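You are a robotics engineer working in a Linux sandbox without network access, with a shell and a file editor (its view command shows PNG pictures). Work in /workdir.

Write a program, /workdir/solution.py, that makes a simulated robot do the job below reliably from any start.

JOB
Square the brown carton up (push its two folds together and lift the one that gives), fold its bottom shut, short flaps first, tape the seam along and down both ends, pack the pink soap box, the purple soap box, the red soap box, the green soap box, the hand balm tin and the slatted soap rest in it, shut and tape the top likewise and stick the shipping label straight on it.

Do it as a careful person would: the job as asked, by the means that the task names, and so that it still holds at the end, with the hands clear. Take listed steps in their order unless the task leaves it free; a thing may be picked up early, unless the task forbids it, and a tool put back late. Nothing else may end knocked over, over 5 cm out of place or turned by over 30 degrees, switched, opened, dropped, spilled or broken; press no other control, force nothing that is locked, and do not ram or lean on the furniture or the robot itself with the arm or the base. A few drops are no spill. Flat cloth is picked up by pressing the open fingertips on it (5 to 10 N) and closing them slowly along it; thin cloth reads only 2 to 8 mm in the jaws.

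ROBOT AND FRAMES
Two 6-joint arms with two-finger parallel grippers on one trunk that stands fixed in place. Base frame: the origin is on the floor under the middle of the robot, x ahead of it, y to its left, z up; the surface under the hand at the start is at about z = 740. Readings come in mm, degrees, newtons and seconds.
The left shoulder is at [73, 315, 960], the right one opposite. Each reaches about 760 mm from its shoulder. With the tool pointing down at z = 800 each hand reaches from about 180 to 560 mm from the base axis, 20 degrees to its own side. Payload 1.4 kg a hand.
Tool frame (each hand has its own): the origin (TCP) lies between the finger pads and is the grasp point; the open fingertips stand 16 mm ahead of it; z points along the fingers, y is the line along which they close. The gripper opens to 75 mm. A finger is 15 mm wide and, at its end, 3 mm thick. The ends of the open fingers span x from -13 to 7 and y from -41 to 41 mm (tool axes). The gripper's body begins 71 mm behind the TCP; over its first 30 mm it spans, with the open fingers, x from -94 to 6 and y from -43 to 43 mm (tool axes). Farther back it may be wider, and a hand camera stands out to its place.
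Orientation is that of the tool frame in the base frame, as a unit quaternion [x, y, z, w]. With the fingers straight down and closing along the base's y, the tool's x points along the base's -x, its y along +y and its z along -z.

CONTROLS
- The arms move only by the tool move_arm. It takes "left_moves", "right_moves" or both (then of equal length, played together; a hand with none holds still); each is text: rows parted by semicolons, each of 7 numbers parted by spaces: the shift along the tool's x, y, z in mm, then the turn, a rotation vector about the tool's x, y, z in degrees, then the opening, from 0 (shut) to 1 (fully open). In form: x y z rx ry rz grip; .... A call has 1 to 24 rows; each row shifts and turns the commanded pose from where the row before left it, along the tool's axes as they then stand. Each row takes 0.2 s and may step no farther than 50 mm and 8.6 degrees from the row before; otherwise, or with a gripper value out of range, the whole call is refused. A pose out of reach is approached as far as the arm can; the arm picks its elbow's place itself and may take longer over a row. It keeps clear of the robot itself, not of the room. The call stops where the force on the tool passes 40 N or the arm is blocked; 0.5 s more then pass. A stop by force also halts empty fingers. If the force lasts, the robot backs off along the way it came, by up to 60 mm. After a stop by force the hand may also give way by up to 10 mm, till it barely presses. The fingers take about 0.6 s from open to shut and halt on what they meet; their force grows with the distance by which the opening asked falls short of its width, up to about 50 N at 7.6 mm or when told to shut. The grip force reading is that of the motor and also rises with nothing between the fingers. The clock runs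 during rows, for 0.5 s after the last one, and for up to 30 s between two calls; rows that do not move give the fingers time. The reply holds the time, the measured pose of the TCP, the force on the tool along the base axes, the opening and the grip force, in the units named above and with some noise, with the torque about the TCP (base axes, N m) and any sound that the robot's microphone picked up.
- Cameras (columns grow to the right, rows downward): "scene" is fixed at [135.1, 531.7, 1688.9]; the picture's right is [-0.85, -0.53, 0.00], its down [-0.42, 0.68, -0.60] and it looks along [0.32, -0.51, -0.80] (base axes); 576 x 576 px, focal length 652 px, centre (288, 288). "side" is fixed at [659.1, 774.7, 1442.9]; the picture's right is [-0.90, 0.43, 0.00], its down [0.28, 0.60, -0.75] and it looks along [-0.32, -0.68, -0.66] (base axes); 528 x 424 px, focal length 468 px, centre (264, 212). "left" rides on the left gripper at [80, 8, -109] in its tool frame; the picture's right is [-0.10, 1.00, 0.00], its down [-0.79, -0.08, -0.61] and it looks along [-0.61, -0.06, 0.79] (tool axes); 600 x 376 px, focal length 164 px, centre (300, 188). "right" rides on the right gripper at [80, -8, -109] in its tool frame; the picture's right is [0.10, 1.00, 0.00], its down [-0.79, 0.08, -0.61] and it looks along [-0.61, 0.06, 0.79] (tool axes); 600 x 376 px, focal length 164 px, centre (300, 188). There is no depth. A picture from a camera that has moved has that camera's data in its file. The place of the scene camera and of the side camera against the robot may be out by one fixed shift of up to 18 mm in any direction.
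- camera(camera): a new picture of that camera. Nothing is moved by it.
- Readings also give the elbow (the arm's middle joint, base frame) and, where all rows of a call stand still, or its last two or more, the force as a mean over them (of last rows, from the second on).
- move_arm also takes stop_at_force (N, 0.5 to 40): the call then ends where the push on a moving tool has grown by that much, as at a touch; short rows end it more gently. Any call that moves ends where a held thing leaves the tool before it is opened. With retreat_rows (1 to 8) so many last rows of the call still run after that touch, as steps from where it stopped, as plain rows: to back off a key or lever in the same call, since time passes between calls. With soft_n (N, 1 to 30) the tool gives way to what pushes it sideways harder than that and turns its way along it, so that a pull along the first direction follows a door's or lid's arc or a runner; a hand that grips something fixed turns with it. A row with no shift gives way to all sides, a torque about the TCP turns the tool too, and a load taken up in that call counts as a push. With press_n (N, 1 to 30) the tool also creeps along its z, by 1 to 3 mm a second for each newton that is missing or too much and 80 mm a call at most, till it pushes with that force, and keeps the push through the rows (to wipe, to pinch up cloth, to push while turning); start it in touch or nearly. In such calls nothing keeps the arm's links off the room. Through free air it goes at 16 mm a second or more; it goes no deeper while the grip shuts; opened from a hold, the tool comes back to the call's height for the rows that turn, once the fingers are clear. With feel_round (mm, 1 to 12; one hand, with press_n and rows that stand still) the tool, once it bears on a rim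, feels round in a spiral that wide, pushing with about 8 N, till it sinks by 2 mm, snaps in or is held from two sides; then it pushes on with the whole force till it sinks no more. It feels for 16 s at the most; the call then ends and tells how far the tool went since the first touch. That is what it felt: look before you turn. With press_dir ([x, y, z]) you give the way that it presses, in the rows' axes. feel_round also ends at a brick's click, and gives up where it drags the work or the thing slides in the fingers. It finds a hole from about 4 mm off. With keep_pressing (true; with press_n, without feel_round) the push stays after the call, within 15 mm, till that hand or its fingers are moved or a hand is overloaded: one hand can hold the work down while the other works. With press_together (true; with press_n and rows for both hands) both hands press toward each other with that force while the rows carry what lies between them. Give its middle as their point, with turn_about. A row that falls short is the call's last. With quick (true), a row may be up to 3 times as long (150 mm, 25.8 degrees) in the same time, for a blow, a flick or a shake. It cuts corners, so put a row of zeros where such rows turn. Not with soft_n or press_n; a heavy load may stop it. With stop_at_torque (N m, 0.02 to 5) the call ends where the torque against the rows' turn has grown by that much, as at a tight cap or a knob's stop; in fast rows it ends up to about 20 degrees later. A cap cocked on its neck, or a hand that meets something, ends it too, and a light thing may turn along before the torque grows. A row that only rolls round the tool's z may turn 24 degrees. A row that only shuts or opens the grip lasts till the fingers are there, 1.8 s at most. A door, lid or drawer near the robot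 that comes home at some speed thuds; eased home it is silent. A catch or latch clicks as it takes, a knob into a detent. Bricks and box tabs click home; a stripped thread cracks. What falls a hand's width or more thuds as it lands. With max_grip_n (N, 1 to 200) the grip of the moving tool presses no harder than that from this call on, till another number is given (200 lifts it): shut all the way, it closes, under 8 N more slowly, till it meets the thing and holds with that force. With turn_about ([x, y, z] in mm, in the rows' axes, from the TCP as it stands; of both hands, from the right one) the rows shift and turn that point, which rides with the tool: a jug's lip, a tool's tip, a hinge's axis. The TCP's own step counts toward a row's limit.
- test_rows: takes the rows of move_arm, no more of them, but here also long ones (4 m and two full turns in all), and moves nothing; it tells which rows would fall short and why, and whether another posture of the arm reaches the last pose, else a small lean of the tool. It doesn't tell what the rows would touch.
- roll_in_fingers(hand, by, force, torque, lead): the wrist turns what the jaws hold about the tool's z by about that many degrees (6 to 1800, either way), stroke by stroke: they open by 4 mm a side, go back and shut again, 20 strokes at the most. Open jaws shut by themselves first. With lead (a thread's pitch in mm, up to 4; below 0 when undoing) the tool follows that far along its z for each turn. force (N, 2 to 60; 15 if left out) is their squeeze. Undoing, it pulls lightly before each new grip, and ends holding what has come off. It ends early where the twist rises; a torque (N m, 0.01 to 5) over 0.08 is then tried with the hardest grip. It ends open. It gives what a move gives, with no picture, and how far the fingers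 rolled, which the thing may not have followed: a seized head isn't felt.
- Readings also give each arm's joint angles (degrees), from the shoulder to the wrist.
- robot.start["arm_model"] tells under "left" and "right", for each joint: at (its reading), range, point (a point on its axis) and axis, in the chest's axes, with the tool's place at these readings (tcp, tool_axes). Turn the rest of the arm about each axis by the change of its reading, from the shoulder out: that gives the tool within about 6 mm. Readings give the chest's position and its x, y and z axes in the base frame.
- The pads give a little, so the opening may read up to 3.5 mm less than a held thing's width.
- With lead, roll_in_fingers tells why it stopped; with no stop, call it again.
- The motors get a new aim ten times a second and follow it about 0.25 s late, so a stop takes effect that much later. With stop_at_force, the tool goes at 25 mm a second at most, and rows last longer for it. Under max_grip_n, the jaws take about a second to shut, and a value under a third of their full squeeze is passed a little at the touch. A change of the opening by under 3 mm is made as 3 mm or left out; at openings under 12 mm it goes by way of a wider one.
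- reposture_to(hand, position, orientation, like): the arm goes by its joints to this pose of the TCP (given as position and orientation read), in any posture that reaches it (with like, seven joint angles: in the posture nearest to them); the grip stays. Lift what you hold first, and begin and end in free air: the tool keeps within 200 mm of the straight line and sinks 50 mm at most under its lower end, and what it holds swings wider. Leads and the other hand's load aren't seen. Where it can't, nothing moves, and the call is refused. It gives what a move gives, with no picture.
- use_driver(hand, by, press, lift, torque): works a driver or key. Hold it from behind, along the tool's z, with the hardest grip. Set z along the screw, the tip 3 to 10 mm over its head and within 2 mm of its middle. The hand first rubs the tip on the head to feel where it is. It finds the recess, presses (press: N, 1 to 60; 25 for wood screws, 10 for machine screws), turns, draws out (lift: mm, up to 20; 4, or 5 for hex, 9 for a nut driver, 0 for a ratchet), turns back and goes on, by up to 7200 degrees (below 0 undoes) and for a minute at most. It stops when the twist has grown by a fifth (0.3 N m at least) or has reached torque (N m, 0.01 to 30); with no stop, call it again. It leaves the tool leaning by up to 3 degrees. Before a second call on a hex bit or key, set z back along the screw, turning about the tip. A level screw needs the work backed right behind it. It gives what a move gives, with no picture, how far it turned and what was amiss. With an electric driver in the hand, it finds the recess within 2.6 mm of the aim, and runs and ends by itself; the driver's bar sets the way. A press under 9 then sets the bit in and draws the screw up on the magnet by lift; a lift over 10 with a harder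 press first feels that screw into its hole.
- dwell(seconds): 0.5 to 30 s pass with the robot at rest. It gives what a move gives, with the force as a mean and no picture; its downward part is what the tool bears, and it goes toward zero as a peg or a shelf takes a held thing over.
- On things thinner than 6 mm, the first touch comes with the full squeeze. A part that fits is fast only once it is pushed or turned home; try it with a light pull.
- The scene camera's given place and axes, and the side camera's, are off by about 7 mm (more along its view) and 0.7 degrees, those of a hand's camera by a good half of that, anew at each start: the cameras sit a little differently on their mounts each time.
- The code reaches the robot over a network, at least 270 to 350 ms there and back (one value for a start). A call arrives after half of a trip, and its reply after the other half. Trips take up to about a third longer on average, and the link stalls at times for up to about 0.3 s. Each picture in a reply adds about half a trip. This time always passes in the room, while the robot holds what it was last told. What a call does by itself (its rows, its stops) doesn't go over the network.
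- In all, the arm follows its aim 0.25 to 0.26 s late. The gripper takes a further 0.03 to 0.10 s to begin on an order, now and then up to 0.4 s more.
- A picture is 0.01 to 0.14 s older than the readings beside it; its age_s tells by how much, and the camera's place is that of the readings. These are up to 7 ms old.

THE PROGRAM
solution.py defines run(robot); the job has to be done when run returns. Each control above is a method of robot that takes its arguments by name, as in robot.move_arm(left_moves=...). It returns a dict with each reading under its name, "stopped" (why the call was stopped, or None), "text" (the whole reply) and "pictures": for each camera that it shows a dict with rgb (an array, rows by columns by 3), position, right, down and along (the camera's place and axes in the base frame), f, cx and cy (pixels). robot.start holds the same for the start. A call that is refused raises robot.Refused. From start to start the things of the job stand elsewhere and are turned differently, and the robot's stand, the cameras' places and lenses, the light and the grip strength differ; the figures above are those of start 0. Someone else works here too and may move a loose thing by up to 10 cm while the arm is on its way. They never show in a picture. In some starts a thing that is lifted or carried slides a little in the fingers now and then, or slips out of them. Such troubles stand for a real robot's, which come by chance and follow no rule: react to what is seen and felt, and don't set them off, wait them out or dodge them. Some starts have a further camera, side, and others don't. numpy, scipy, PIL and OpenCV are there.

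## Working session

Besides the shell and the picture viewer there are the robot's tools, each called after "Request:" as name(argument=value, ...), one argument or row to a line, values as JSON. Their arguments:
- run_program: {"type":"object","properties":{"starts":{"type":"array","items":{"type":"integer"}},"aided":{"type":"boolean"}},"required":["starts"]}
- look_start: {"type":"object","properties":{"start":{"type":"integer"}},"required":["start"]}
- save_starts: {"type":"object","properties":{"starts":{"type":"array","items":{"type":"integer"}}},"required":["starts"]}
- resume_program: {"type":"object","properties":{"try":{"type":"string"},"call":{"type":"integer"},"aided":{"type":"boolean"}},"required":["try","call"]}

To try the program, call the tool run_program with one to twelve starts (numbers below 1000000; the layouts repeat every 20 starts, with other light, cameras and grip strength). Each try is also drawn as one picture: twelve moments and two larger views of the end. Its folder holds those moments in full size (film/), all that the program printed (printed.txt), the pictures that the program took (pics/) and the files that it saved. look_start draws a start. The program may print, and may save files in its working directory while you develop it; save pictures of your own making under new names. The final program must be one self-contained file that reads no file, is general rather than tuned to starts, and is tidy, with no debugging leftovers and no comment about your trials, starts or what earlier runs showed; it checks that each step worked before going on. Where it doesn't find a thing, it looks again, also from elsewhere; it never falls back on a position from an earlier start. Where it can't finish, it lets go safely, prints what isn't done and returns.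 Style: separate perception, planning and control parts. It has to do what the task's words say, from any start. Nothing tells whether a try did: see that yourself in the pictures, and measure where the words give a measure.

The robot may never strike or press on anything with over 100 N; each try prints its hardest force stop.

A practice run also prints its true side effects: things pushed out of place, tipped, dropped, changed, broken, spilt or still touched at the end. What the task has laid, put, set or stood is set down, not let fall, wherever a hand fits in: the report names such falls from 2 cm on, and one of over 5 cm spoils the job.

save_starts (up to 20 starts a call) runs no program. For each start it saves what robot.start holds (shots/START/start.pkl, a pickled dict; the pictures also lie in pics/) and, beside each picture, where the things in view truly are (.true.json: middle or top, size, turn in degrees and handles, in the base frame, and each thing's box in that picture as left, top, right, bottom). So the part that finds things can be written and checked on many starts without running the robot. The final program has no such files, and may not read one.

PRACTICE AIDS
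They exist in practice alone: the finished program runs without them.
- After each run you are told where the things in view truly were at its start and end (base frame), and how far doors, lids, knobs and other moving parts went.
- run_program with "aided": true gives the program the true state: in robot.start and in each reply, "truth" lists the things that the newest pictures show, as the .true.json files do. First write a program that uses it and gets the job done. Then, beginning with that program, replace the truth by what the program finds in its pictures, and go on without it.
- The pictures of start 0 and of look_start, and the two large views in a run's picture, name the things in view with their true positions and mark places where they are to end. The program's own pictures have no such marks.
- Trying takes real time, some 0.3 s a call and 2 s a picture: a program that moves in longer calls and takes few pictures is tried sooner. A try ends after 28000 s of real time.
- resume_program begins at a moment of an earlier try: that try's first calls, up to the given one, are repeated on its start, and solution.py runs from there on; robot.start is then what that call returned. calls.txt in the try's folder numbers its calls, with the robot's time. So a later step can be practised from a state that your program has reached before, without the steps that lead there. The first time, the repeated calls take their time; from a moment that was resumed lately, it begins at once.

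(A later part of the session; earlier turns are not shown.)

```bash
cd /workdir; cat src/a_geometry.py src/b_arm.py src/c_control.py src/y_dev.py
```

```text
import numpy as np
import cv2
from scipy import ndimage
from scipy.optimize import least_squares
from scipy.spatial.transform import Rotation

# --------------------------------------------------------------------------------------
# Geometry (mm, degrees, newtons; base frame unless said otherwise)
# --------------------------------------------------------------------------------------
X, Y, Z = np.eye(3)
SIDE = {"left": 1, "right": -1}
HANDS = tuple(SIDE)


def vec(*v):
    return np.array(v, float)


def unit(v):
    return np.asarray(v, float) / np.linalg.norm(v)


def sin(deg):
    return np.sin(np.radians(deg))


def cos(deg):
    return np.cos(np.radians(deg))


def wrap(deg, period=360.0):
    return (deg + period / 2) % period - period / 2


def rot(axis, deg):
    return cv2.Rodrigues(unit(axis) * np.radians(deg))[0]


def rotvec(R):
    return np.degrees(Rotation.from_matrix(R).as_rotvec())


def from_rotvec(v):
    return cv2.Rodrigues(np.radians(np.asarray(v, float)))[0]


def heading(v):
    return np.degrees(np.arctan2(v[1], v[0]))


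DOWN = np.diag([-1.0, 1.0, -1.0])


class Pose:
    """A rigid placement. pose @ other chains two of them, pose(x, y, z) places a point."""

    def __init__(self, p=(0, 0, 0), R=None):
        self.p = np.array(p, float)
        self.R = np.eye(3) if R is None else np.array(R, float)

    def __matmul__(self, other):
        return Pose(self.p + self.R @ other.p, self.R @ other.R)

    def __call__(self, *point):
        return self.apply(vec(*point))

    def apply(self, points):
        return np.asarray(points, float) @ self.R.T + self.p

    def inv(self):
        return Pose(-self.R.T @ self.p, self.R.T)

    def shifted(self, by):
        return Pose(self.p + by, self.R)

    def turned(self, R, about):
        return Pose(about + R @ (self.p - about), R @ self.R)

    def toward(self, other, part):
        turn = from_rotvec(rotvec(self.R.T @ other.R) * part)
        return Pose(self.p + (other.p - self.p) * part, self.R @ turn)

    @property
    def yaw(self):
        return heading(self.R[:, 0])


def upright(p, yaw):
    return Pose(p, rot(Z, yaw))


# --------------------------------------------------------------------------------------
# The arms' build
# --------------------------------------------------------------------------------------
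UPPER_ARM, FOREARM, FOREARM_RISE, WRIST_LINK = 264.0, 245.0, 60.0, 74.0
TCP_FROM_WRIST = vec(44, 0, 166)
FINGERTIP = 16.0
FULL_OPENING = 75.0
# azimuth, shoulder, elbow, wrist pitch, wrist swing, roll
JOINT_LOW = vec(-140, -88, 2, -86, -88, -118)
JOINT_HIGH = vec(140, 118, 175, 86, 88, 118)
JOINT_STIFFNESS = vec(300, 300, 300, 15, 14, 11)
TOOL_AT_ZERO = np.array([[0, 0, 1], [0, 1, 0], [-1, 0, 0]], float)


def arm_base(hand):
    return vec(60, 300 * SIDE[hand], 960)


def joints_for(hand, pose):
    """The joint angles that give this tool pose, or None beyond the arm's length."""
    wrist = pose.apply(-TCP_FROM_WRIST) - arm_base(hand)
    azimuth = heading(wrist)
    R = rot(Z, -azimuth) @ pose.R
    swing = np.degrees(np.arcsin(np.clip(R[1, 2], -1, 1)))
    pitch = heading((R[0, 2], -R[2, 2]))
    out = np.hypot(*wrist[:2]) - 20 - WRIST_LINK * cos(pitch)
    up = wrist[2] + WRIST_LINK * sin(pitch)
    fore, span = np.hypot(FOREARM, FOREARM_RISE), np.hypot(out, up)
    if not 40 < span < UPPER_ARM + fore - 3:
        return None
    bend = np.arccos((UPPER_ARM ** 2 + span ** 2 - fore ** 2) / (2 * UPPER_ARM * span))
    upper = heading((out, up)) + np.degrees(bend)
    lower = heading((out - UPPER_ARM * cos(upper), up - UPPER_ARM * sin(upper)))
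    lower -= heading((FOREARM, FOREARM_RISE))
    roll = heading(((rot(Y, pitch) @ rot(Z, swing) @ TOOL_AT_ZERO).T @ R)[:, 0])
    return vec(azimuth, 90 - upper, upper - lower, pitch + lower, swing, roll)


def arm_chain(hand, q):
    """The tool pose, and a point and the direction of each joint's axis."""
    frame = Pose(arm_base(hand))
    links = ((vec(0, 0, 0), Z, q[0]), (vec(20, 0, 0), Y, q[1] - 90), (vec(UPPER_ARM, 0, 0), Y, q[2]),
             (vec(FOREARM, 0, FOREARM_RISE), Y, q[3]), (vec(WRIST_LINK, 0, 0), Z, q[4]),
             (vec(0, 0, 0), X, q[5]))
    points, axes = [], []
    for offset, axis, angle in links:
        frame = frame @ Pose(offset, rot(axis, angle))
        points.append(frame.p)
        axes.append(frame.R @ axis)
    return frame @ Pose(R=TOOL_AT_ZERO) @ Pose(TCP_FROM_WRIST), np.array(points), np.array(axes)


def joint_margin(hand, pose):
    """Degrees left to the nearest joint stop; below zero where the pose is out of reach."""
    q = joints_for(hand, pose)
    return -99.0 if q is None else min((q - JOINT_LOW).min(), (JOINT_HIGH - q).min())


def under_load(hand, pose, *loads):
    """What to command so that the soft arm rests at pose while it exerts loads: (force, point)."""
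    q = joints_for(hand, pose)
    if q is None:
        return pose
    _, points, axes = arm_chain(hand, q)
    torque = sum(np.cross(axes, at - points) @ np.asarray(force, float) for force, at in loads) / 1000
    return arm_chain(hand, q + np.degrees(torque / JOINT_STIFFNESS))[0]


def tip_pose(point, R):
    """The tool pose that puts the middle between the fingertips at this point."""
    return Pose(point - FINGERTIP * R[:, 2], R)


def hand_balls(opening):
    """Balls (x, y, z, radius) in the tool frame that cover a hand with its camera."""
    balls = [(82, 0, -112, 20), (45, 0, -109, 9), (15, 0, -109, 9), (-44, 0, -120, 33), (-44, 0, -160, 36)]
    balls += [(x, y, -86, 18) for x in (-79, -56, -32, -9) for y in (-28, 0, 28)]
    for side in (1, -1):
        for x, y, z, r in ((2, 1.5, 13, 3), (-7, 1.5, 13, 3), (1, 3, 0, 6), (-11, 3, 0, 6), (-2, 6, -20, 9),
                           (-22, 6, -20, 9), (-5, 11, -44, 13), (-32, 11, -44, 13), (-8, 12, -62, 13),
                           (-45, 12, -62, 13), (-82, 10, -64, 12)):
            balls.append((x, side * (opening / 2 + y), z, r))
    return np.array(balls, float)


def arm_balls(hand, pose, opening):
    """Balls in the base frame that cover the hand, the wrist and the forearm."""
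    balls = hand_balls(opening)
    balls[:, :3] = pose.apply(balls[:, :3])
    q = joints_for(hand, pose)
    if q is None:
        return balls
    _, points, axes = arm_chain(hand, q)
    wrist = [(*(points[4] + 54 * axes[4]), 33), (*points[3], 48), (*points[2], 55)]
    fore = [(*(points[2] + (points[3] - points[2]) * part), 42) for part in (0.25, 0.5, 0.75)]
    return np.vstack([balls, wrist, fore])


def box_gap(balls, centre, size):
    """The least distance between the balls and a box; centre is the box's pose."""
    beyond = np.abs(centre.inv().apply(balls[:, :3])) - np.asarray(size) / 2
    distance = np.linalg.norm(np.maximum(beyond, 0), axis=1) + np.minimum(beyond.max(axis=1), 0)
    return (distance - balls[:, 3]).min()


def ball_gap(a, b):
    return (np.linalg.norm(a[:, None, :3] - b[None, :, :3], axis=2) - a[:, None, 3] - b[None, :, 3]).min()


# --------------------------------------------------------------------------------------
# Control
# --------------------------------------------------------------------------------------
class Trouble(Exception):
    """A step didn't work."""


class Arms:
    """Moves the hands through poses in the base frame and keeps their readings."""

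    def __init__(self, robot):
        self.robot = robot
        self.reading = robot.start
        self.aim = {hand: self.pose(hand) for hand in HANDS}
        self.opening = {hand: min(self.width(hand), FULL_OPENING) for hand in HANDS}

    def pose(self, hand):
        turn = Rotation.from_quat(self.reading[hand + "_orientation"])
        return Pose(self.reading[hand + "_position"], turn.as_matrix())

    def tip(self, hand):
        return self.pose(hand)(0, 0, FINGERTIP)

    def force(self, hand):
        return vec(*self.reading[hand + "_ft_force"])

    def width(self, hand):
        return self.reading[hand + "_gripper_width"]

    def move(self, ways, openings=None, step=40.0, turn=8.0, **options):
        """Leads each hand through its list of poses, in time with the other. False if it was stopped."""
        ways = {hand: [way] if isinstance(way, Pose) else list(way) for hand, way in ways.items()}
        self.opening.update(openings or {})
        rows = {hand: [] for hand in ways}
        last = {hand: self.aim[hand] for hand in ways}
        for goals in zip(*ways.values()):
            legs = [(hand, last[hand], goal) for hand, goal in zip(ways, goals)]
            count = max(max(np.linalg.norm(b.p - a.p) / step, np.linalg.norm(rotvec(a.R.T @ b.R)) / turn)
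                        for _, a, b in legs)
            count = max(1, int(np.ceil(count - 1e-6)))
            for hand, a, b in legs:
                rows[hand] += [a.toward(b, (i + 1) / count) for i in range(count)]
                last[hand] = b
        for first in range(0, len(next(iter(rows.values()))), 24):
            moves = {hand + "_moves": self._rows(hand, rows[hand][first:first + 24]) for hand in ways}
            self._take(self.robot.move_arm(**moves, **options))
            if self.reading["stopped"] or "out of reach" in self.reading["text"]:
                self.resync(*ways)
                return False
        return True

    def go(self, hand, way, opening=None, **options):
        return self.move({hand: way}, None if opening is None else {hand: opening}, **options)

    def grip(self, hand, opening, **options):
        self.go(hand, self.aim[hand], opening, **options)
        return self.width(hand)

    def dwell(self, seconds):
        self._take(self.robot.dwell(seconds=seconds))

    def resync(self, *hands):
        """Takes where the hands are for what they were told: true after a stop and in free air."""
        for hand in hands:
            self.aim[hand] = self.pose(hand)

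    def picture(self, camera):
        return self.robot.camera(camera=camera)["pictures"][camera]

    def _take(self, reading):
        self.reading = reading

    def _rows(self, hand, poses):
        rows = []
        for pose in poses:
            leg = self.aim[hand].inv() @ pose
            rows.append(" ".join(f"{v:.4f}" for v in (*leg.p, *rotvec(leg.R), self.opening[hand] / FULL_OPENING)))
            self.aim[hand] = pose
        return ";".join(rows)


import pickle, time, traceback
np.set_printoptions(precision=1,suppress=True,linewidth=250)
LOG=None
def log(*a):
    global LOG
    if LOG is None: LOG=open('log.txt','w')
    print(*a,file=LOG,flush=True)
class DevArms(Arms):
    n=0; verbose=True; truth=None; npic=0
    def __init__(s,robot):
        super().__init__(robot); s.truth={t['name']:t for t in robot.start.get('truth',[])}; s.all=dict(s.truth)
    def _take(s,r):
        s.reading=r; s.n+=1
        with open('rec.pkl','ab') as f: pickle.dump(dict(n=s.n,aim={h:(s.aim[h].p,s.aim[h].R) for h in HANDS},**{k:v for k,v in r.items() if k not in('pictures','truth')}),f)
        extra=[l for l in r['text'].split('\n') if not l.startswith(('time_s','left_','right_','chest','stops so far','left joints','right joints'))]
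        if s.verbose:
            for h in s.moved: s.show(h)
        if extra: log(f'   TEXT[{s.n}]',[e[:200] for e in extra])
    moved=HANDS
    def show(s,h,tag=''):
        P=s.pose(h); A=s.aim[h]
        log(f"[{s.n}]{tag} {h[0]} t={s.reading['time_s']} p={P.p} e={P.p-A.p} r={rotvec(P.R@A.R.T)} F={s.force(h)} w={s.width(h)}")
    def move(s,ways,*a,**k):
        s.moved=list(ways)
        for h,w in ways.items():
            for P in ([w] if isinstance(w,Pose) else w):
                if joint_margin(h,P)<0: log('   !!UNREACHABLE',h,P.p,joints_for(h,P))
        return super().move(ways,*a,**k)
    def dwell(s,t): s.moved=HANDS; super().dwell(t)
    def picture(s,c,name=None):
        r=s.robot.camera(camera=c); s.n+=1; s.npic+=1
        s.truth={t['name']:t for t in r.get('truth',[])}; s.all.update(s.truth)
        name=name or f'p{s.n:03d}_{c}'
        pickle.dump(dict(r,state={k:v for k,v in s.reading.items() if k not in('pictures','truth')}),open(name+'.pkl','wb'))
        return r['pictures'][c]
    def see(s,name=None,c='scene'):
        s.picture(c,name); T=s.truth
        log(f'   [{s.n}] carton',name or '',' '.join((''.join(w[0] for w in k[13:].split()).upper() or 'pose')+'='+str(round(v['now']) if 'now' in v else (v.get('centre'),v.get('yaw'),v.get('tilt'))) for k,v in sorted(T.items()) if 'carton' in k and 'inside' not in k))
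    def carton(s,name=None,c='scene',more=()):
        """true carton pose (x: bottom->top, y: to left wall, z: to back wall) and a compact log"""
        s.picture(c,name); T=dict(s.truth)
        for k in more: s.picture(k,name and name+k[:2]); T.update(s.truth)
        A=[];B=[]
        W={'front':(0,-81.7),'back':(0,81.7),'left':(111.7,0),'right':(-111.7,0)}
        for w,(y,z) in W.items():
            t=T.get('brown carton' if w=='front' else f'brown carton {w} wall')
            if t: A.append((0,y,z)); B.append(t['centre'])
            for e,k in (('bottom',-1),('top',1)):
                t=T.get(f'brown carton {w} {e} flap')
                if t: A.append((k*(46.5 if y else 50.5),y,z)); B.append(t['pivot'])
        A=np.array(A,float);B=np.array(B,float); C=None; txt=''
        if len(A)>=3:
            R=Rotation.align_vectors(B-B.mean(0),A-A.mean(0))[0].as_matrix(); C=Pose(B.mean(0)-R@A.mean(0),R)
            txt=f"p={C.p} yaw={wrap(heading(R[:,1])-90):.1f} th={heading((-R[2,0],R[2,2]))and np.degrees(np.arctan2(-R[2,0],R[2,2])):.0f} roll={np.degrees(np.arcsin(R[2,1])):.0f} res={np.abs(C.apply(A)-B).max():.0f}"
        s.flaps={''.join(w[0] for w in k[13:].split()).upper():v['now'] for k,v in sorted(T.items()) if 'carton' in k and 'now' in v}
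        log(f'   [{s.n}] carton',name or '',txt,' '.join(f'{k}={v:.0f}' for k,v in s.flaps.items() if abs(v)>=1 and k not in('BW','RW')))
        return C
```

```bash
cd /workdir; cat lib1.py; echo ------; cat exp0.py
```

```text
def stand(C):
    """level frame on the table under a standing carton; x across the seam"""
    return upright((*C.p[:2],740),wrap(heading(C.R[:,1])-90,180))
def yaw_turn(b,W0,W1,top=261):
    best=[]
    for h in HANDS:
      for k in (1,-1):
        for turn in (wrap(W1.yaw-W0.yaw),wrap(W1.yaw-W0.yaw+180)):
          for fin in (90,-90):
            for tilt in (-30,-15,0,15,30):
                L=tip_pose(vec(k*81.7,0,top-35),rot(X,tilt)@rot(Z,fin)@DOWN)
                way=[upright(W0.p+(W1.p-W0.p)*t+Z*up,W0.yaw+turn*t)@L for t,up in ((0,55),(0,0),(0,15),(.33,15),(.66,15),(1,15),(1,0),(1,55))]
                best.append((round(min(joint_margin(h,P) for P in way)-abs(turn)/20-abs(tilt)/10,1),h,k,turn,fin,tilt,way))
    best.sort(key=lambda r:-r[0]); log("opts",[r[:6] for r in best[:4]])
    h,way=best[0][1],best[0][-1]
    b.go(h,[way[0].shifted(Z*20),way[1]],50); b.grip(h,0); b.go(h,way[2:7],step=20); b.grip(h,40); b.go(h,way[7])
def long_T(W,h,a,r,hz,F=0,lean=45):
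    s=SIDE[h]; R=W.R@rot(Z,-90)@rot(Y,-(s>0)*14*(90-a)/90)@rot(X,-s*lean)@rot(Z,-s*90)@DOWN
    out=vec(s*cos(a),0,sin(a)); along=vec(-s*sin(a),0,cos(a))
    pt=W.apply(vec(s*81.7,0,hz)+r*along+3.5*out)
    return under_load(h,Pose(pt-R@vec(7,0,16),R),(-F*(W.R@out),pt))
def fold_long(b,W,hz):
    b.move({h:long_T(W,h,-50,110,hz) for h in HANDS},{h:50 for h in HANDS})
    b.move({h:long_T(W,h,-30,60,hz) for h in HANDS})
    b.move({h:[long_T(W,h,a,52,hz,F=max(0,min(a,50))/10) for a in np.arange(0,91,15.)]+[long_T(W,h,92,52,hz,F=7)] for h in HANDS},step=15); b.carton('l1')
    b.move({h:[long_T(W,h,a,52,hz) for a in (80,60,40,20)]+[long_T(W,h,-20,110,hz)] for h in HANDS},step=20)
GUN_COM=vec(124,10,0); ROLLER=vec(232,-32,0)
def gun_aim(G,T,*loads): return under_load('right',G@T,(4.8*Z,G.apply(GUN_COM)),*loads)
NAT=Pose((20,0,-4),DOWN); FLIP=Pose((45,0,-4),rot(Y,-25)@np.diag([1.,-1,-1]))
def gun_truth(b,c='scene',name=None):
    b.picture(c,name); t=b.truth.get('red tape gun'); log('   gun',t and {k:t[k] for k in('centre','yaw','tilt','handles')}); return t
def take_gun(b,G,T):
    P=G@T; b.go('right',[P.shifted(Z*150),P.shifted(Z*60)],65); b.go('right',P,step=20); b.grip('right',0)
    b.go('right',[gun_aim(G,T),gun_aim(G.shifted(Z*30),T),gun_aim(G.shifted(Z*110),T)],step=25)
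def lay_gun(b,G,T):
    b.go('right',[gun_aim(G.shifted(Z*110),T),gun_aim(G.shifted(Z*15),T)]); b.go('right',[gun_aim(G,T),G@T],step=7); b.grip('right',65); b.go('right',(G@T).shifted(Z*110))
OUTLINE=np.array([(7,0,16)]+[(-13-81*t,0,16-71*t) for t in np.linspace(0,1,40)])
def flap_push(V,h,half,hz,a,lean,tau,r=54,ahead=0,gap=0):
    """V: y toward the left flap. Hand pose that holds flap at angle a"""
    s=SIDE[h]; R=V.R@rot(Y,-ahead)@rot(X,-s*lean)@rot(Z,-s*90)@DOWN
    out=V.R@vec(0,s*cos(a),sin(a)); along=V.R@vec(0,-s*sin(a),cos(a))
    pts=(OUTLINE-(-3,0,16))@R.T; rad=pts@along+r
    i=np.argmin(np.where(rad<=81,pts@out,1e9))
    tip=V(0,s*half,hz)+r*along+(3.5+gap-pts[i]@out)*out
    F=tau*1000*np.interp(a,(0,15,22,45),(0,1,1,.7))/rad[i]
    return under_load(h,Pose(tip-R@vec(-3,0,16),R),(-F*out,tip+pts[i]))
def fold_short(b,W,hz,top):
    lean=lambda a:np.interp(a,(25,60,120,160),(12,30,30,12))
    T=lambda h,a,tau=.35,**k:flap_push(W,h,111.7,hz,a,lean(a),tau,ahead=np.interp(a,(20,60),(10,0)),**k)
    b.move({h:T(h,0,gap=35).shifted(Z*15) for h in HANDS},{h:50 for h in HANDS})
    b.move({h:T(h,0,gap=20) for h in HANDS})
    b.move({h:[T(h,a) for a in np.arange(0,41,5.)] for h in HANDS},step=10); b.carton('s40')
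    b.move({h:[T(h,a) for a in np.linspace(50,top,9)] for h in HANDS},step=15); b.carton('s1')
    b.move({h:[T(h,a,0) for a in np.linspace(top-15,45,5)]+[T(h,20,0,gap=20).shifted(Z*50)] for h in HANDS},step=25)
def fold_long(b,W,hz):
    V=W@upright((0,0,0),-90)
    lean=lambda a:np.interp(a,(20,60),(27,45))
    T=lambda h,a,tau=.48,**k:flap_push(V,h,81.7,hz,a,lean(a),tau,ahead=(h=='left')*np.interp(a,(20,80),(16,0)),**k)
    b.move({h:T(h,0,gap=45).shifted(Z*20) for h in HANDS},{h:50 for h in HANDS})
    b.move({h:T(h,0,gap=28) for h in HANDS})
    for A in (np.arange(-5,21,5.),np.arange(25,41,5.),np.arange(50,91,10.)):
        b.move({h:[T(h,a) for a in A] for h in HANDS},step=10); b.carton(f'l{A[-1]:.0f}')
    b.move({h:[T(h,a,0) for a in (75,55,35)]+[T(h,20,0,gap=40)] for h in HANDS},step=25)
def clear(b): b.move({h:tip_pose(vec(330,SIDE[h]*220,1040),rot(Y,-15)@DOWN) for h in HANDS})
def flap_angle(V,h,half,hz,pose):
    p=V.inv().apply(pose.apply(OUTLINE)); u,v=half-SIDE[h]*p[:,1],p[:,2]-hz; rad=np.hypot(u,v)
    ang=np.degrees(np.arctan2(u,v)+np.arcsin(3.5/rad)); ok=rad<=max(81,rad.min()); i=np.argmax(np.where(ok,ang,-999))
    return ang[i],rad[i]
def flap_pose(V,h,half,hz,a,lean,F,r=56,ahead=0,gap=0):
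    s=SIDE[h]; R=V.R@rot(Y,-ahead)@rot(X,-s*lean)@rot(Z,-s*90)@DOWN
    out=V.R@vec(0,s*cos(a),sin(a)); along=V.R@vec(0,-s*sin(a),cos(a))
    pts=(OUTLINE-(-3,0,16))@R.T; rad=pts@along+r
    i=np.argmin(np.where(rad<=81,pts@out,1e9))
    tip=V(0,s*half,hz)+r*along+(3.5+gap-pts[i]@out)*out
    return under_load(h,Pose(tip-R@vec(-3,0,16),R),(-F*out,tip+pts[i]))
def fold_pair(b,V,half,hz,top,lean,ahead,Fmax=13):
    T=lambda h,a,F=0,**k:flap_pose(V,h,half,hz,a,lean(a),F,ahead=ahead(h,a),**k)
    b.move({h:T(h,0,gap=45).shifted(Z*15) for h in HANDS},{h:50 for h in HANDS})
    b.move({h:T(h,0,gap=22) for h in HANDS})
    a,F=0,3
    for i in range(20):
        goal=min(a+(14 if a<45 else 22),top)
        b.move({h:[T(h,(a+goal)/2,F),T(h,goal,F)] for h in HANDS},step=15)
        m=np.array([flap_angle(V,h,half,hz,b.pose(h)) for h in HANDS]); a=m[:,0].mean()
        log(f'goal {goal:.0f} F {F:.1f} meas',m.ravel()); b.carton()
        F=np.clip(F+.4*np.radians(goal-a)*m[:,1].mean(),0,Fmax)
        if a>top-4 or (F>=Fmax and a>top-15): break
    return T
def fold_long(b,W,hz):
    T=fold_pair(b,W@upright((0,0,0),-90),81.7,hz,100,lambda a:np.interp(a,(20,60),(27,45)),lambda h,a:(h=='left')*np.interp(a,(20,80),(16,0)))
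    b.move({h:[T(h,a) for a in (75,55,35)]+[T(h,20,gap=40)] for h in HANDS},step=25)
def fold_pair(b,V,half,hz,angles,lean,ahead,r=62,most=42):
    T=lambda h,a,**k:flap_pose(V,h,half,hz,a,lean(a),0,r=r,ahead=ahead(h,a),**k)
    b.move({h:T(h,0,gap=45).shifted(Z*15) for h in HANDS},{h:50 for h in HANDS})
    b.move({h:T(h,0,gap=22) for h in HANDS})
    lead={h:np.zeros(3) for h in HANDS}; last=0
    tip=lambda P:P(-8,0,16)
    for a in angles:
        lead={h:rot(V.R[:,0],SIDE[h]*(a-last))@lead[h] for h in HANDS}
        b.move({h:[T(h,x).shifted(lead[h]) for x in np.linspace(last,a,3)[1:]] for h in HANDS},step=15); last=a
        m=np.array([flap_angle(V,h,half,hz,b.pose(h)) for h in HANDS])
        log(f'goal {a:.0f} meas',m.ravel(),*[V.R.T@lead[h] for h in HANDS]); b.carton()
        for h in HANDS:
            lead[h]=lead[h]+(tip(T(h,a))-tip(b.pose(h)))
            lead[h]*=min(1,most/np.linalg.norm(lead[h]))
    return T
def fold_long(b,W,hz):
    T=fold_pair(b,W@upright((0,0,0),-90),81.7,hz,(15,27,35,42,55,70,85,97),lambda a:np.interp(a,(30,65),(27,45)),lambda h,a:(h=='left')*np.interp(a,(20,80),(16,0)))
    b.move({h:[T(h,a) for a in (75,55,35)]+[T(h,20,gap=40)] for h in HANDS},step=25)
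def gun_at(W,y,z,lam,x=0):
    R=W.R@rot(X,-lam)@np.c_[-Z,-Y,-X]
    return Pose(W(x,y,z)-R@ROLLER,R)
def hold_both(W,z,F=0,y=55,lean=30,roll=0):
    R=W.R@rot(X,-lean)@rot(Z,-90)@DOWN; p=W(0,y,z)
    return under_load('left',Pose(p-R@vec(7,0,16),R),(-F*Z,p))
def hold_side(W,z,F=0,y=0):
    R=W.R@rot(Y,40)@rot(Z,-90-90)@DOWN; p=W(58,y,z)
    return under_load('left',Pose(p-R@vec(7,0,16),R),(-F*Z,p))
def roller(b,W): return W.inv().apply((b.pose('right')@FLIP.inv()).apply(ROLLER))
def hold_side(W,z,F=0,y=0):
    R=W.R@rot(Y,35)@rot(X,-10)@rot(Z,-90)@DOWN; p=W(58,y,z)
    return under_load('left',Pose(p-R@vec(7,0,16),R),(-F*Z,p))
def restore(b,run,n=None):
    import glob
    F=open(glob.glob(f'/workdir/runs/{run:03d}_*')[0]+'/rec.pkl','rb')
    while True:
        try: r=pickle.load(F)
        except EOFError: break
        if n and r['n']>n: break
        b.aim={h:Pose(*r['aim'][h]) for h in HANDS}
def gun_true(b,W):
    t=b.all.get('red tape gun')
    if not t: return ''
    G=b.pose('right')@FLIP.inv(); h=vec(*t['handles'][0]); d=vec(*t['centre'])-h
    R=Rotation.align_vectors([unit(d),G.R[:,2]],[unit(vec(94.3,17.2,0)),Z],weights=[100,1])[0].as_matrix()
    L=W.inv()@Pose(h,R); Lr=W.inv()@G
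    lam=lambda L:np.degrees(np.arctan2(-L.R[1,0],-L.R[2,0]))
    return f"true roller {L.apply(ROLLER)} blade {L(205,-5,0)[1:]} roll {L(125,21,0)[1:]} lam {lam(L):.0f} (read {lam(Lr):.0f})"
FLIP=Pose((45,0,-4),rot(Y,-15)@np.diag([1.,-1,-1]))
def fold_pair(b,V,half,hz,angles,lean,ahead,r=62,most=45,opening=50):
    T=lambda h,a,**k:flap_pose(V,h,half,hz,a,lean(a),0,r=r,ahead=ahead(h,a),**k)
    b.move({h:T(h,0,gap=45).shifted(Z*15) for h in HANDS},{h:opening for h in HANDS})
    b.move({h:T(h,0,gap=22) for h in HANDS})
    lead={h:np.zeros(3) for h in HANDS}; last=0
    tip=lambda P:P(-8,0,16)
    for a in angles:
      for again in range(3):
        lead={h:rot(V.R[:,0],SIDE[h]*(a-last))@lead[h] for h in HANDS}
        b.move({h:[T(h,x).shifted(lead[h]) for x in np.linspace(last,a,3)[1:]] for h in HANDS},step=15); last=a
        m=np.array([flap_angle(V,h,half,hz,b.pose(h)) for h in HANDS])
        log(f'goal {a:.0f} meas',m.ravel(),*[V.R.T@lead[h] for h in HANDS]); b.carton()
        for h in HANDS:
            lead[h]=lead[h]+(tip(T(h,a))-tip(b.pose(h)))*(1 if a<45 else .7)
            lead[h]*=min(1,most/np.linalg.norm(lead[h]))
        if m[:,0].mean()>a-4 or not 30<a<50: break
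    return T
def fold_long(b,W,hz):
    T=fold_pair(b,W@upright((0,0,0),-90),81.7,hz,(15,27,34,42,55,70,85,97),lambda a:np.interp(a,(30,65),(29,45)),lambda h,a:(h=='left')*np.interp(a,(20,80),(20,10)))
    b.dwell(8)
    b.move({h:[T(h,a) for a in (75,55,40)]+[T(h,30,gap=35)] for h in HANDS},step=25)
def unskew(b,*hands):
    for h in hands or HANDS:
        if np.linalg.norm(b.aim[h].p-b.pose(h).p)>4: b.resync(h)
def yaw_turn(b,W0,W1,top=261,y=35,tilt=-35):
    h='left'; turn=wrap(W1.yaw-W0.yaw)
    L=tip_pose(vec(-81.7,y,top-33),rot(X,tilt)@rot(Z,-90)@DOWN)
    way=[upright(W0.p+(W1.p-W0.p)*t+Z*up,W0.yaw+turn*t)@L for t,up in ((0,50),(0,0),(0,15),(.33,15),(.66,15),(1,15),(1,0),(1,50))]
    log('yaw margin',min(joint_margin(h,P) for P in way))
    b.go(h,[way[0].shifted(Z*20),way[1]],50); b.grip(h,0); b.go(h,way[2:7],step=20); b.grip(h,40); b.go(h,way[7])
def quarter(b,W,z0,z1,far,goal,F=11,tag='q'):
    """W on the table under the grip point; x = squeeze axis. z0,z1 grip heights; turn top toward -y"""
    half=83.4
    def H(h,t,up,out=0,F=0):
        s=SIDE[h]; th=90*t; V=upright(W.p+(goal.p-W.p)*t,W.yaw+(goal.yaw-W.yaw)*t)
        z=z0*cos(th)+z1*sin(th)+up
        if h=='right': R=V.R@rot(X,th-50)@rot(Y,45)@np.c_[-Z,Y,X]; lead=vec(7,0,16)
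        else: R=V.R@rot(Z,180)@rot(X,35)@rot(Y,45)@np.c_[-Z,Y,X]@rot(Z,-70); lead=min((vec(x,y,16) for x in (7,-13) for y in (3,-3)),key=lambda c:(R@c)@V.R[:,0])
        pt=V(s*(half+out),0,z)
        return under_load(h,Pose(pt-R@lead,R),(-s*F*V.R[:,0],pt))
    def both(L,**k): return b.move({h:[f(h) for f in L] for h in HANDS},**k)
    def st(n,t,up):
        log(n,'F',*[W.R.T@b.force(h) for h in HANDS],'err',*[W.R.T@(b.tip(h)-H(h,t,up)(0,0,16)) for h in HANDS]); C=b.carton(tag+n); C and log('      axes',C.R[:,0]*10,C.R[:,1]*10)
    both([lambda h:H(h,0,110,50),lambda h:H(h,0,0,25)],openings={'left':0,'right':65}); b.resync(*HANDS)
    both([lambda h:H(h,0,0),lambda h:H(h,0,0,0,F)],step=10); st('0',0,0)
    both([lambda h:H(h,0,25,0,F)],step=7); st('1',0,25)
    up=lambda t:np.interp(t,(0,.2,.8,1),(25,40,40,25))
    both([(lambda h,t=t:H(h,t,up(t),0,F)) for t in np.linspace(0,.5,7)[1:]],step=20); st('2',.5,40)
    both([(lambda h,t=t:H(h,t,up(t),0,F)) for t in np.linspace(.5,1,7)[1:]],step=20); st('3',1,25)
    both([lambda h:H(h,1,0,0,F)],step=7); st('4',1,0)
    both([lambda h:H(h,1,0,3),lambda h:H(h,1,0,25)],step=10); both([lambda h:H(h,1,60,50)]); st('5',1,60)
def turn_plans(W0,W1,top,hands=HANDS,up=12):
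    out=[]
    for h in hands:
      for k in (1,-1):
        for turn in (wrap(W1.yaw-W0.yaw),wrap(W1.yaw-W0.yaw+180)):
          for fin in (1,-1):
            for tilt in (0,20,35):
                L=tip_pose(vec(k*81.7,-fin*tilt,top-33),rot(Z,fin*90)@rot(Y,-tilt)@DOWN)
                way=[upright(W0.p+(W1.p-W0.p)*t+Z*u,W0.yaw+turn*t)@L for t,u in ((0,50),(0,0),(0,up),(.33,up),(.66,up),(1,up),(1,0),(1,50))]
                out.append((round(min(25,min(joint_margin(h,P) for P in way))-abs(turn)/20-tilt/20,1),h,k,round(turn),fin,tilt,way))
    return sorted(out,key=lambda r:-r[0])
def yaw_turn(b,W0,W1,top,**k):
    best=turn_plans(W0,W1,top,**k); log('opts',[r[:6] for r in best[:3]])
    h,way=best[0][1],best[0][-1]
    b.go(h,[way[0].shifted(Z*20),way[1]],50); b.grip(h,0,max_grip_n=200); b.go(h,way[2:7],step=20); b.grip(h,40); b.go(h,way[7])
GOODS=[('pink soap box',22),('purple soap box',22),('red soap box',22),('green soap box',22),('hand balm tin',18),('slatted soap rest',14)]
def pack_one(b,W,name,depth,k,floor):
    t=b.all[name]; c=vec(*t['centre']); H=t['size'][2]; wid=min(t['size'][:2]); ax=t['yaw']+(0 if 'rest' in name else 90)
    opts=[]
    for lean in (22,26,30):
        for a in ((ax,ax+180) if 'tin' not in name else range(-90,91,15)):
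            R=rot(Z,a)@rot(Y,-lean)@DOWN; off=0 if 'tin' in name else 10
            P=tip_pose(c+rot(Z,a)@vec(off,0,H/2-depth+2),R)
            opts.append((min(20,*[joint_margin('left',P.shifted(Z*d)) for d in (0,60)])+lean/2-abs(wrap(a))/100,lean,P))
    m,lean,P=max(opts,key=lambda o:o[0]); log(name,m,lean)
    y=np.interp(lean,(22,30),(43,55))
    Q=lambda z:tip_pose(W(0,k*y,floor+H-depth+2+z),W.R@rot(Y,-np.interp(z+floor,(60,195),(0,20)))@rot(Z,k*90)@rot(Y,-lean)@DOWN)
    b.go('left',[P.shifted(Z*90),P.shifted(Z*40),P],75,step=25)
    w=b.grip('left',0,max_grip_n=10); log('  grip',w,b.reading['left_gripper_force'])
    hi=200-floor
    over=Q(hi); mid=P.shifted(Z*200).toward(over,.3)
    b.go('left',[P.shifted(Z*50),mid,over]); b.picture('left',name[:3]+'0')
    b.go('left',[Q(z) for z in np.linspace(hi,12,6)[1:]],step=25); b.picture('left',name[:3]+'1'); log('  F',b.force('left'),b.width('left'))
    b.go('left',Q(1),step=6); log('  F',b.force('left'),b.width('left'))
    b.grip('left',wid+12); b.go('left',[Q(z) for z in np.linspace(0,hi,6)[1:]],step=30)
    b.picture('left',name[:3]+'2'); C=b.carton(name[:3]+'s'); t=b.all[name]; log('  at',W.inv().apply(t['centre']),t['yaw'],t['tilt'])
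    return floor+H
FIXED=[(Pose((400,0,690)),(1200,2400,100)),(Pose((20,0,865)),(220,760,60)),(Pose((0,0,1200)),(60,60,700))]
def clearance(hand,q,opening,boxes,other,held=()):
    P=arm_chain(hand,q)[0]; balls=arm_balls(hand,P,opening)
    if len(held): balls=np.vstack([balls,np.c_[P.apply(held[:,:3]),held[:,3]]])
    return min(min(box_gap(balls,c,s) for c,s in boxes),ball_gap(balls,other)-15)
def route(hand,a,b,opening,boxes,other,held=(),want=22):
    q0,q1=joints_for(hand,a),joints_for(hand,b); gap=lambda q:clearance(hand,q,opening,boxes,other,held)
    g0,g1=gap(q0),gap(q1); rng=np.random.default_rng(0); best=None
    for trial in range(300):
        n=0 if trial==0 else 1 if trial<80 else 2
        vias=[np.clip(q0+(q1-q0)*t+rng.normal(size=6)*(12,14,14,14,8,8)*min(1.5,.4+trial/40),JOINT_LOW+5,JOINT_HIGH-5) for t in np.sort(rng.uniform(0,1,n))]
        knots=[q0,*vias,q1]
        qs=np.vstack([np.linspace(u,v,int(np.abs((v-u)*(1.5,1.5,1,1,1,.7)).max()/6)+2)[1:] for u,v in zip(knots,knots[1:])])
        worst=0
        for i in rng.permutation(len(qs)):
            need=min(want,g0-1+4*(i+1),g1-1+4*(len(qs)-1-i)); worst=min(worst,gap(qs[i])-need)
            if best and worst<best[0]: break
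        if not best or worst>best[0]: best=worst,qs
        if worst==0: break
    if best[0]<0 or trial: log(f'   route {hand} trials {trial} short {best[0]:.0f} ends {g0:.0f} {g1:.0f}')
    return [arm_chain(hand,q)[0] for q in best[1][:-1]]+[b]
def travel(b,hand,goal,boxes,opening=None,held=(),then=(),**k):
    o=HANDS[1-HANDS.index(hand)]
    way=route(hand,b.aim[hand],goal,max(opening or 0,b.opening[hand]),FIXED+list(boxes),arm_balls(o,b.aim[o],b.opening[o]),held)
    return b.go(hand,way+list(then),opening,step=48,turn=8.5,**k)
def carton_box(W,top): return (W@Pose((0,0,top/2)),(168,228,top))
def pack_one(b,W,name,depth,k,floor):
    t=b.all[name]; c=vec(*t['centre']); H=t['size'][2]; wid=min(t['size'][:2]); ax=t['yaw']+(0 if 'rest' in name else 90)
    opts=[]; boxes=[carton_box(W,185),(upright((460,296,760),8),(330,170,44))]
    for lean in (22,26,30):
        for a in ((ax,ax+180) if 'tin' not in name else range(-90,91,15)):
            R=rot(Z,a)@rot(Y,-lean)@DOWN; off=0 if 'tin' in name else 10
            P=tip_pose(c+rot(Z,a)@vec(off,0,H/2-depth+2),R)
            opts.append((min(20,*[joint_margin('left',P.shifted(Z*d)) for d in (0,60)])+lean/2-abs(wrap(a))/100,lean,P))
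    m,lean,P=max(opts,key=lambda o:o[0]); log(name,m,lean,box_gap(arm_balls('left',P,75),*boxes[0]))
    y=np.interp(lean,(22,30),(43,55))
    Q=lambda z:tip_pose(W(-3,k*y,floor+H-depth+2+z),W.R@rot(Y,-np.interp(z+floor,(0,40,70,195),(7,3,3,20)))@rot(Z,k*90)@rot(Y,-lean)@DOWN)
    travel(b,'left',P.shifted(Z*60),boxes,75); b.go('left',P,step=25)
    w=b.grip('left',0,max_grip_n=10); log('  grip',w,b.reading['left_gripper_force'])
    hi=212-floor
    b.go('left',P.shifted(Z*60)); travel(b,'left',Q(hi),boxes,held=np.array([(x,y,10-x*.55,17) for x in (-18,10,32) for y in (-12,12)])); b.picture('left',name[:3]+'0')
    b.go('left',[Q(z) for z in np.linspace(hi,12,6)[1:]],step=25); b.picture('left',name[:3]+'1'); log('  F',b.force('left'),b.width('left'))
    b.go('left',Q(2),step=6); log('  F',b.force('left'),b.width('left'))
    b.grip('left',wid+12); b.go('left',[Q(z) for z in np.linspace(0,hi,6)[1:]],step=30)
    b.picture('left',name[:3]+'2'); C=b.carton(name[:3]+'s'); t=b.all[name]; log('  at',W.inv().apply(t['centre']),t['yaw'],t['tilt'])
    return floor+H
def twist_pose(W,hz,side,end,a,tilt,r=45,y=70):
    F=W@Pose((side*81.7,0,hz),rot(Y,-side*a))
    return F@tip_pose(vec(0,end*y,r),rot(Z,-end*90)@rot(Y,-tilt)@DOWN)
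def flap_touch(V,s,half,hz,a,R,r=62,gap=0,x=0):
    out=V.R@vec(0,s*cos(a),sin(a)); along=V.R@vec(0,-s*sin(a),cos(a))
    pts=(OUTLINE-(-3,0,16))@R.T; rad=pts@along+r
    i=np.argmin(np.where(rad<=81,pts@out,1e9))
    return Pose(V(x,s*half,hz)+r*along+(3.5+gap-pts[i]@out)*out-R@vec(-3,0,16),R)
def press_pair(b,T,angles,axis,measure,most=35,first=0):
    lead={h:np.zeros(3) for h in HANDS}; last=first
    tip=lambda P:P(-3,0,16)
    for a in angles:
        lead={h:rot(axis,SIDE[h]*(a-last))@lead[h] for h in HANDS}
        b.move({h:[T(h,x).shifted(lead[h]) for x in np.linspace(last,a,3)[1:]] for h in HANDS},step=15); last=a
        log(f'goal {a:.0f} meas',np.array([measure(h) for h in HANDS]).ravel(),*lead.values()); b.carton()
        for h in HANDS:
            lead[h]=lead[h]+(tip(T(h,a))-tip(b.pose(h)))*(1 if a<45 else .7)
            lead[h]*=min(1,most/np.linalg.norm(lead[h]))
    return lead
OUTLINE=np.array([(7,0,16)]+[(np.interp(z,(-55,-52,-46,-36,-25,-12,2,16),(-94,-76,-58,-41,-29,-21,-16,-13)),0,z) for z in np.linspace(16,-55,40)])
------
def run(robot):
    b=DevArms(robot); b.verbose=False
    W=upright((426.9,-26.6,740),65.4); hz=104.5; V=W@upright((0,0,0),-90); boxes=[carton_box(W,185)]
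    R=lambda h,a:V.R@rot(Y,-(h=='left')*np.interp(a,(20,80),(20,10)))@rot(X,-SIDE[h]*np.interp(a,(30,65),(29,45)))@rot(Z,-SIDE[h]*90)@DOWN
    T=lambda h,a,**k:flap_touch(V,SIDE[h],81.7,hz,a,R(h,a),r=64,**k)
    for h in HANDS: travel(b,h,T(h,15,gap=40).shifted(Z*15),boxes,50)
    b.move({h:T(h,15,gap=10) for h in HANDS})
    press_pair(b,T,(25,35,45,57,70,83,94),V.R[:,0],lambda h:flap_angle(V,h,81.7,hz,b.pose(h)),first=15)
    b.dwell(8); log(b.force('left'),b.force('right'))
    b.move({h:[T(h,a) for a in (75,55,40)]+[T(h,30,gap=35)] for h in HANDS},step=25); C=b.carton('c'); W=stand(C) if C else W
    G1=upright((353,-284,780),-85); top=108; boxes=[carton_box(W,165)]
    b.go('left',b.aim['left'].shifted(vec(-20,50,60)))
    travel(b,'right',(G1@FLIP).shifted(Z*90),boxes,65); b.go('right',G1@FLIP,step=20); b.grip('right',0)
    b.go('right',[gun_aim(G1.shifted(Z*z),FLIP) for z in (0,30,110)],step=25)
    up=gun_at(W,-140,top-20,10,x=-190); mid=G1.shifted(Z*170).toward(up,.4)
    b.go('right',[gun_aim(G,FLIP) for G in (G1.shifted(Z*170),mid,up)],step=30)
    b.go('left',hold_both(W,top+90),68)
    b.go('left',[hold_both(W,top+50),hold_both(W,top+25,10),hold_both(W,top,18)],step=10); b.carton('h')
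    b.go('left',hold_both(W,top,24),35); b.grip('left',35)
    b.go('right',[gun_aim(G,FLIP) for G in (gun_at(W,-155,top-55,5,x=-130),gun_at(W,-155,top-48,0))],step=30); C=b.carton('g3'); log('read',roller(b,W),gun_true(b,stand(C) if C else W))
```

```bash
cd /workdir; ls runs | tail -3; tail -22 solution.py | head -5
```

```text
054_start3
055_start3
056_start3
    return lead
OUTLINE=np.array([(7,0,16)]+[(np.interp(z,(-55,-52,-46,-36,-25,-12,2,16),(-94,-76,-58,-41,-29,-21,-16,-13)),0,z) for z in np.linspace(16,-55,40)])
def run(robot):
    b=DevArms(robot); b.verbose=False
    W=upright((426.9,-26.6,740),65.4); hz=104.5; V=W@upright((0,0,0),-90); boxes=[carton_box(W,185)]
```

Request:
resume_program(
  try="056_start3",
  call=402,
  aided=true,
)

```text
start 3: the program ran to its end; ended at 733 s after 33 calls; force stops 1, the hardest at 48 N; side effects: pk gun is still touched; pk carton back top is still touched; pk carton front top is still touched; picture: runs/057_start3/film.png
truly, at the start (base frame, mm): pink soap box middle [342.0, 325.0, 766.0], turned -79.0 degrees; brown carton inside top [344.0, 58.0, 823.0], turned -88.0 degrees; purple soap box middle [355.0, 236.0, 766.0], turned -81.0 degrees; red soap box middle [454.0, 340.0, 766.0], turned -83.0 degrees; green soap box middle [467.0, 251.0, 766.0], turned -85.0 degrees; hand balm tin middle [553.0, 356.0, 763.0], turned -82.0 degrees; slatted soap rest middle [581.0, 267.0, 760.0], turned 8.0 degrees; shipping label middle [521.0, -464.0, 826.0], turned -95.0 degrees; brown carton back bottom flap middle [302.0, -103.0, 751.0], turned to 0.0 degrees (shut 90.0, open 0.0); brown carton back wall middle [394.0, -100.0, 751.0], turned to 178.0 degrees (shut 90.0, open 0.0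); brown carton front bottom flap middle [297.0, 57.0, 742.0], turned to 0.0 degrees (shut 90.0, open 0.0); brown carton left bottom flap middle [300.0, 87.0, 748.0], turned to 0.0 degrees (shut 90.0, open 0.0); brown carton right wall middle [395.0, -130.0, 745.0], turned to 2.0 degrees (shut 90.0, open 0.0); order board middle [460.0, 296.0, 745.0], turned -82.0 degrees; brown carton left wall middle [388.0, 90.0, 748.0], turned to 2.0 degrees (shut 90.0, open 0.0); brown carton back top flap middle [485.0, -97.0, 751.0], turned to 0.0 degrees (shut 90.0, open 0.0)
truly, at the end (base frame, mm): brown carton middle [461.0, 48.0, 792.0], turned -25.0 degrees; pink soap box middle [464.0, -45.0, 763.0], turned -116.0 degrees; brown carton inside top [427.0, -27.0, 748.0], turned -25.0 degrees; purple soap box middle [378.0, -16.0, 763.0], turned 64.0 degrees; red soap box middle [465.0, -46.0, 794.0], turned -116.0 degrees; green soap box middle [380.0, -15.0, 794.0], turned 64.0 degrees; slatted soap rest middle [376.0, -14.0, 819.0], turned 151.0 degrees; shipping label middle [521.0, -464.0, 826.0], turned -95.0 degrees; brown carton left top flap middle [362.0, 3.0, 839.0], turned to 90.0 degrees (shut 90.0, open 0.0); red tape gun middle [615.0, -110.0, 932.0], turned 169.0 degrees; brown carton back top flap middle [410.0, -64.0, 843.0], turned to 90.3 degrees (shut 90.0, open 0.0); brown carton front top flap middle [444.0, 11.0, 843.0], turned to 90.3 degrees (shut 90.0, open 0.0); brown carton left wall middle [325.0, 20.0, 792.0], turned to 89.9 degrees (shut 90.0, open 0.0); brown carton left bottom flap middle [362.0, 3.0, 745.0], turned to 89.7 degrees (shut 90.0, open 0.0); brown carton back wall middle [393.0, -101.0, 792.0], turned to 90.1 degrees (shut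 90.0, open 0.0); brown carton right top flap middle [492.0, -56.0, 839.0], turned to 90.0 degrees (shut 90.0, open 0.0)
truly, parts that move: brown carton back bottom flap turns from 90 (shut) to 0 (open) degrees: 0 at the start, 0 to 90 on the way, 90 at the end; brown carton back wall turns from 90 (shut) to 0 (open) degrees: 178 at the start, 90 to 178 on the way, 90.1 at the end; brown carton front bottom flap turns from 90 (shut) to 0 (open) degrees: 0 at the start, 0 to 90 on the way, 90 at the end; brown carton left bottom flap turns from 90 (shut) to 0 (open) degrees: 0 at the start, 0 to 89.7 on the way, 89.7 at the end; brown carton right wall turns from 90 (shut) to 0 (open) degrees: 2 at the start, 2 to 89.9 on the way, 89.9 at the end; brown carton left wall turns from 90 (shut) to 0 (open) degrees: 2 at the start, 2 to 89.9 on the way, 89.9 at the end; brown carton back top flap turns from 90 (shut) to 0 (open) degrees: 0 at the start, -1.2 to 90.3 on the way, 90.3 at the end; brown carton right top flap turns from 90 (shut) to 0 (open) degrees: 82.3 at the start, 82 to 90 on the way, 90 at the end
```

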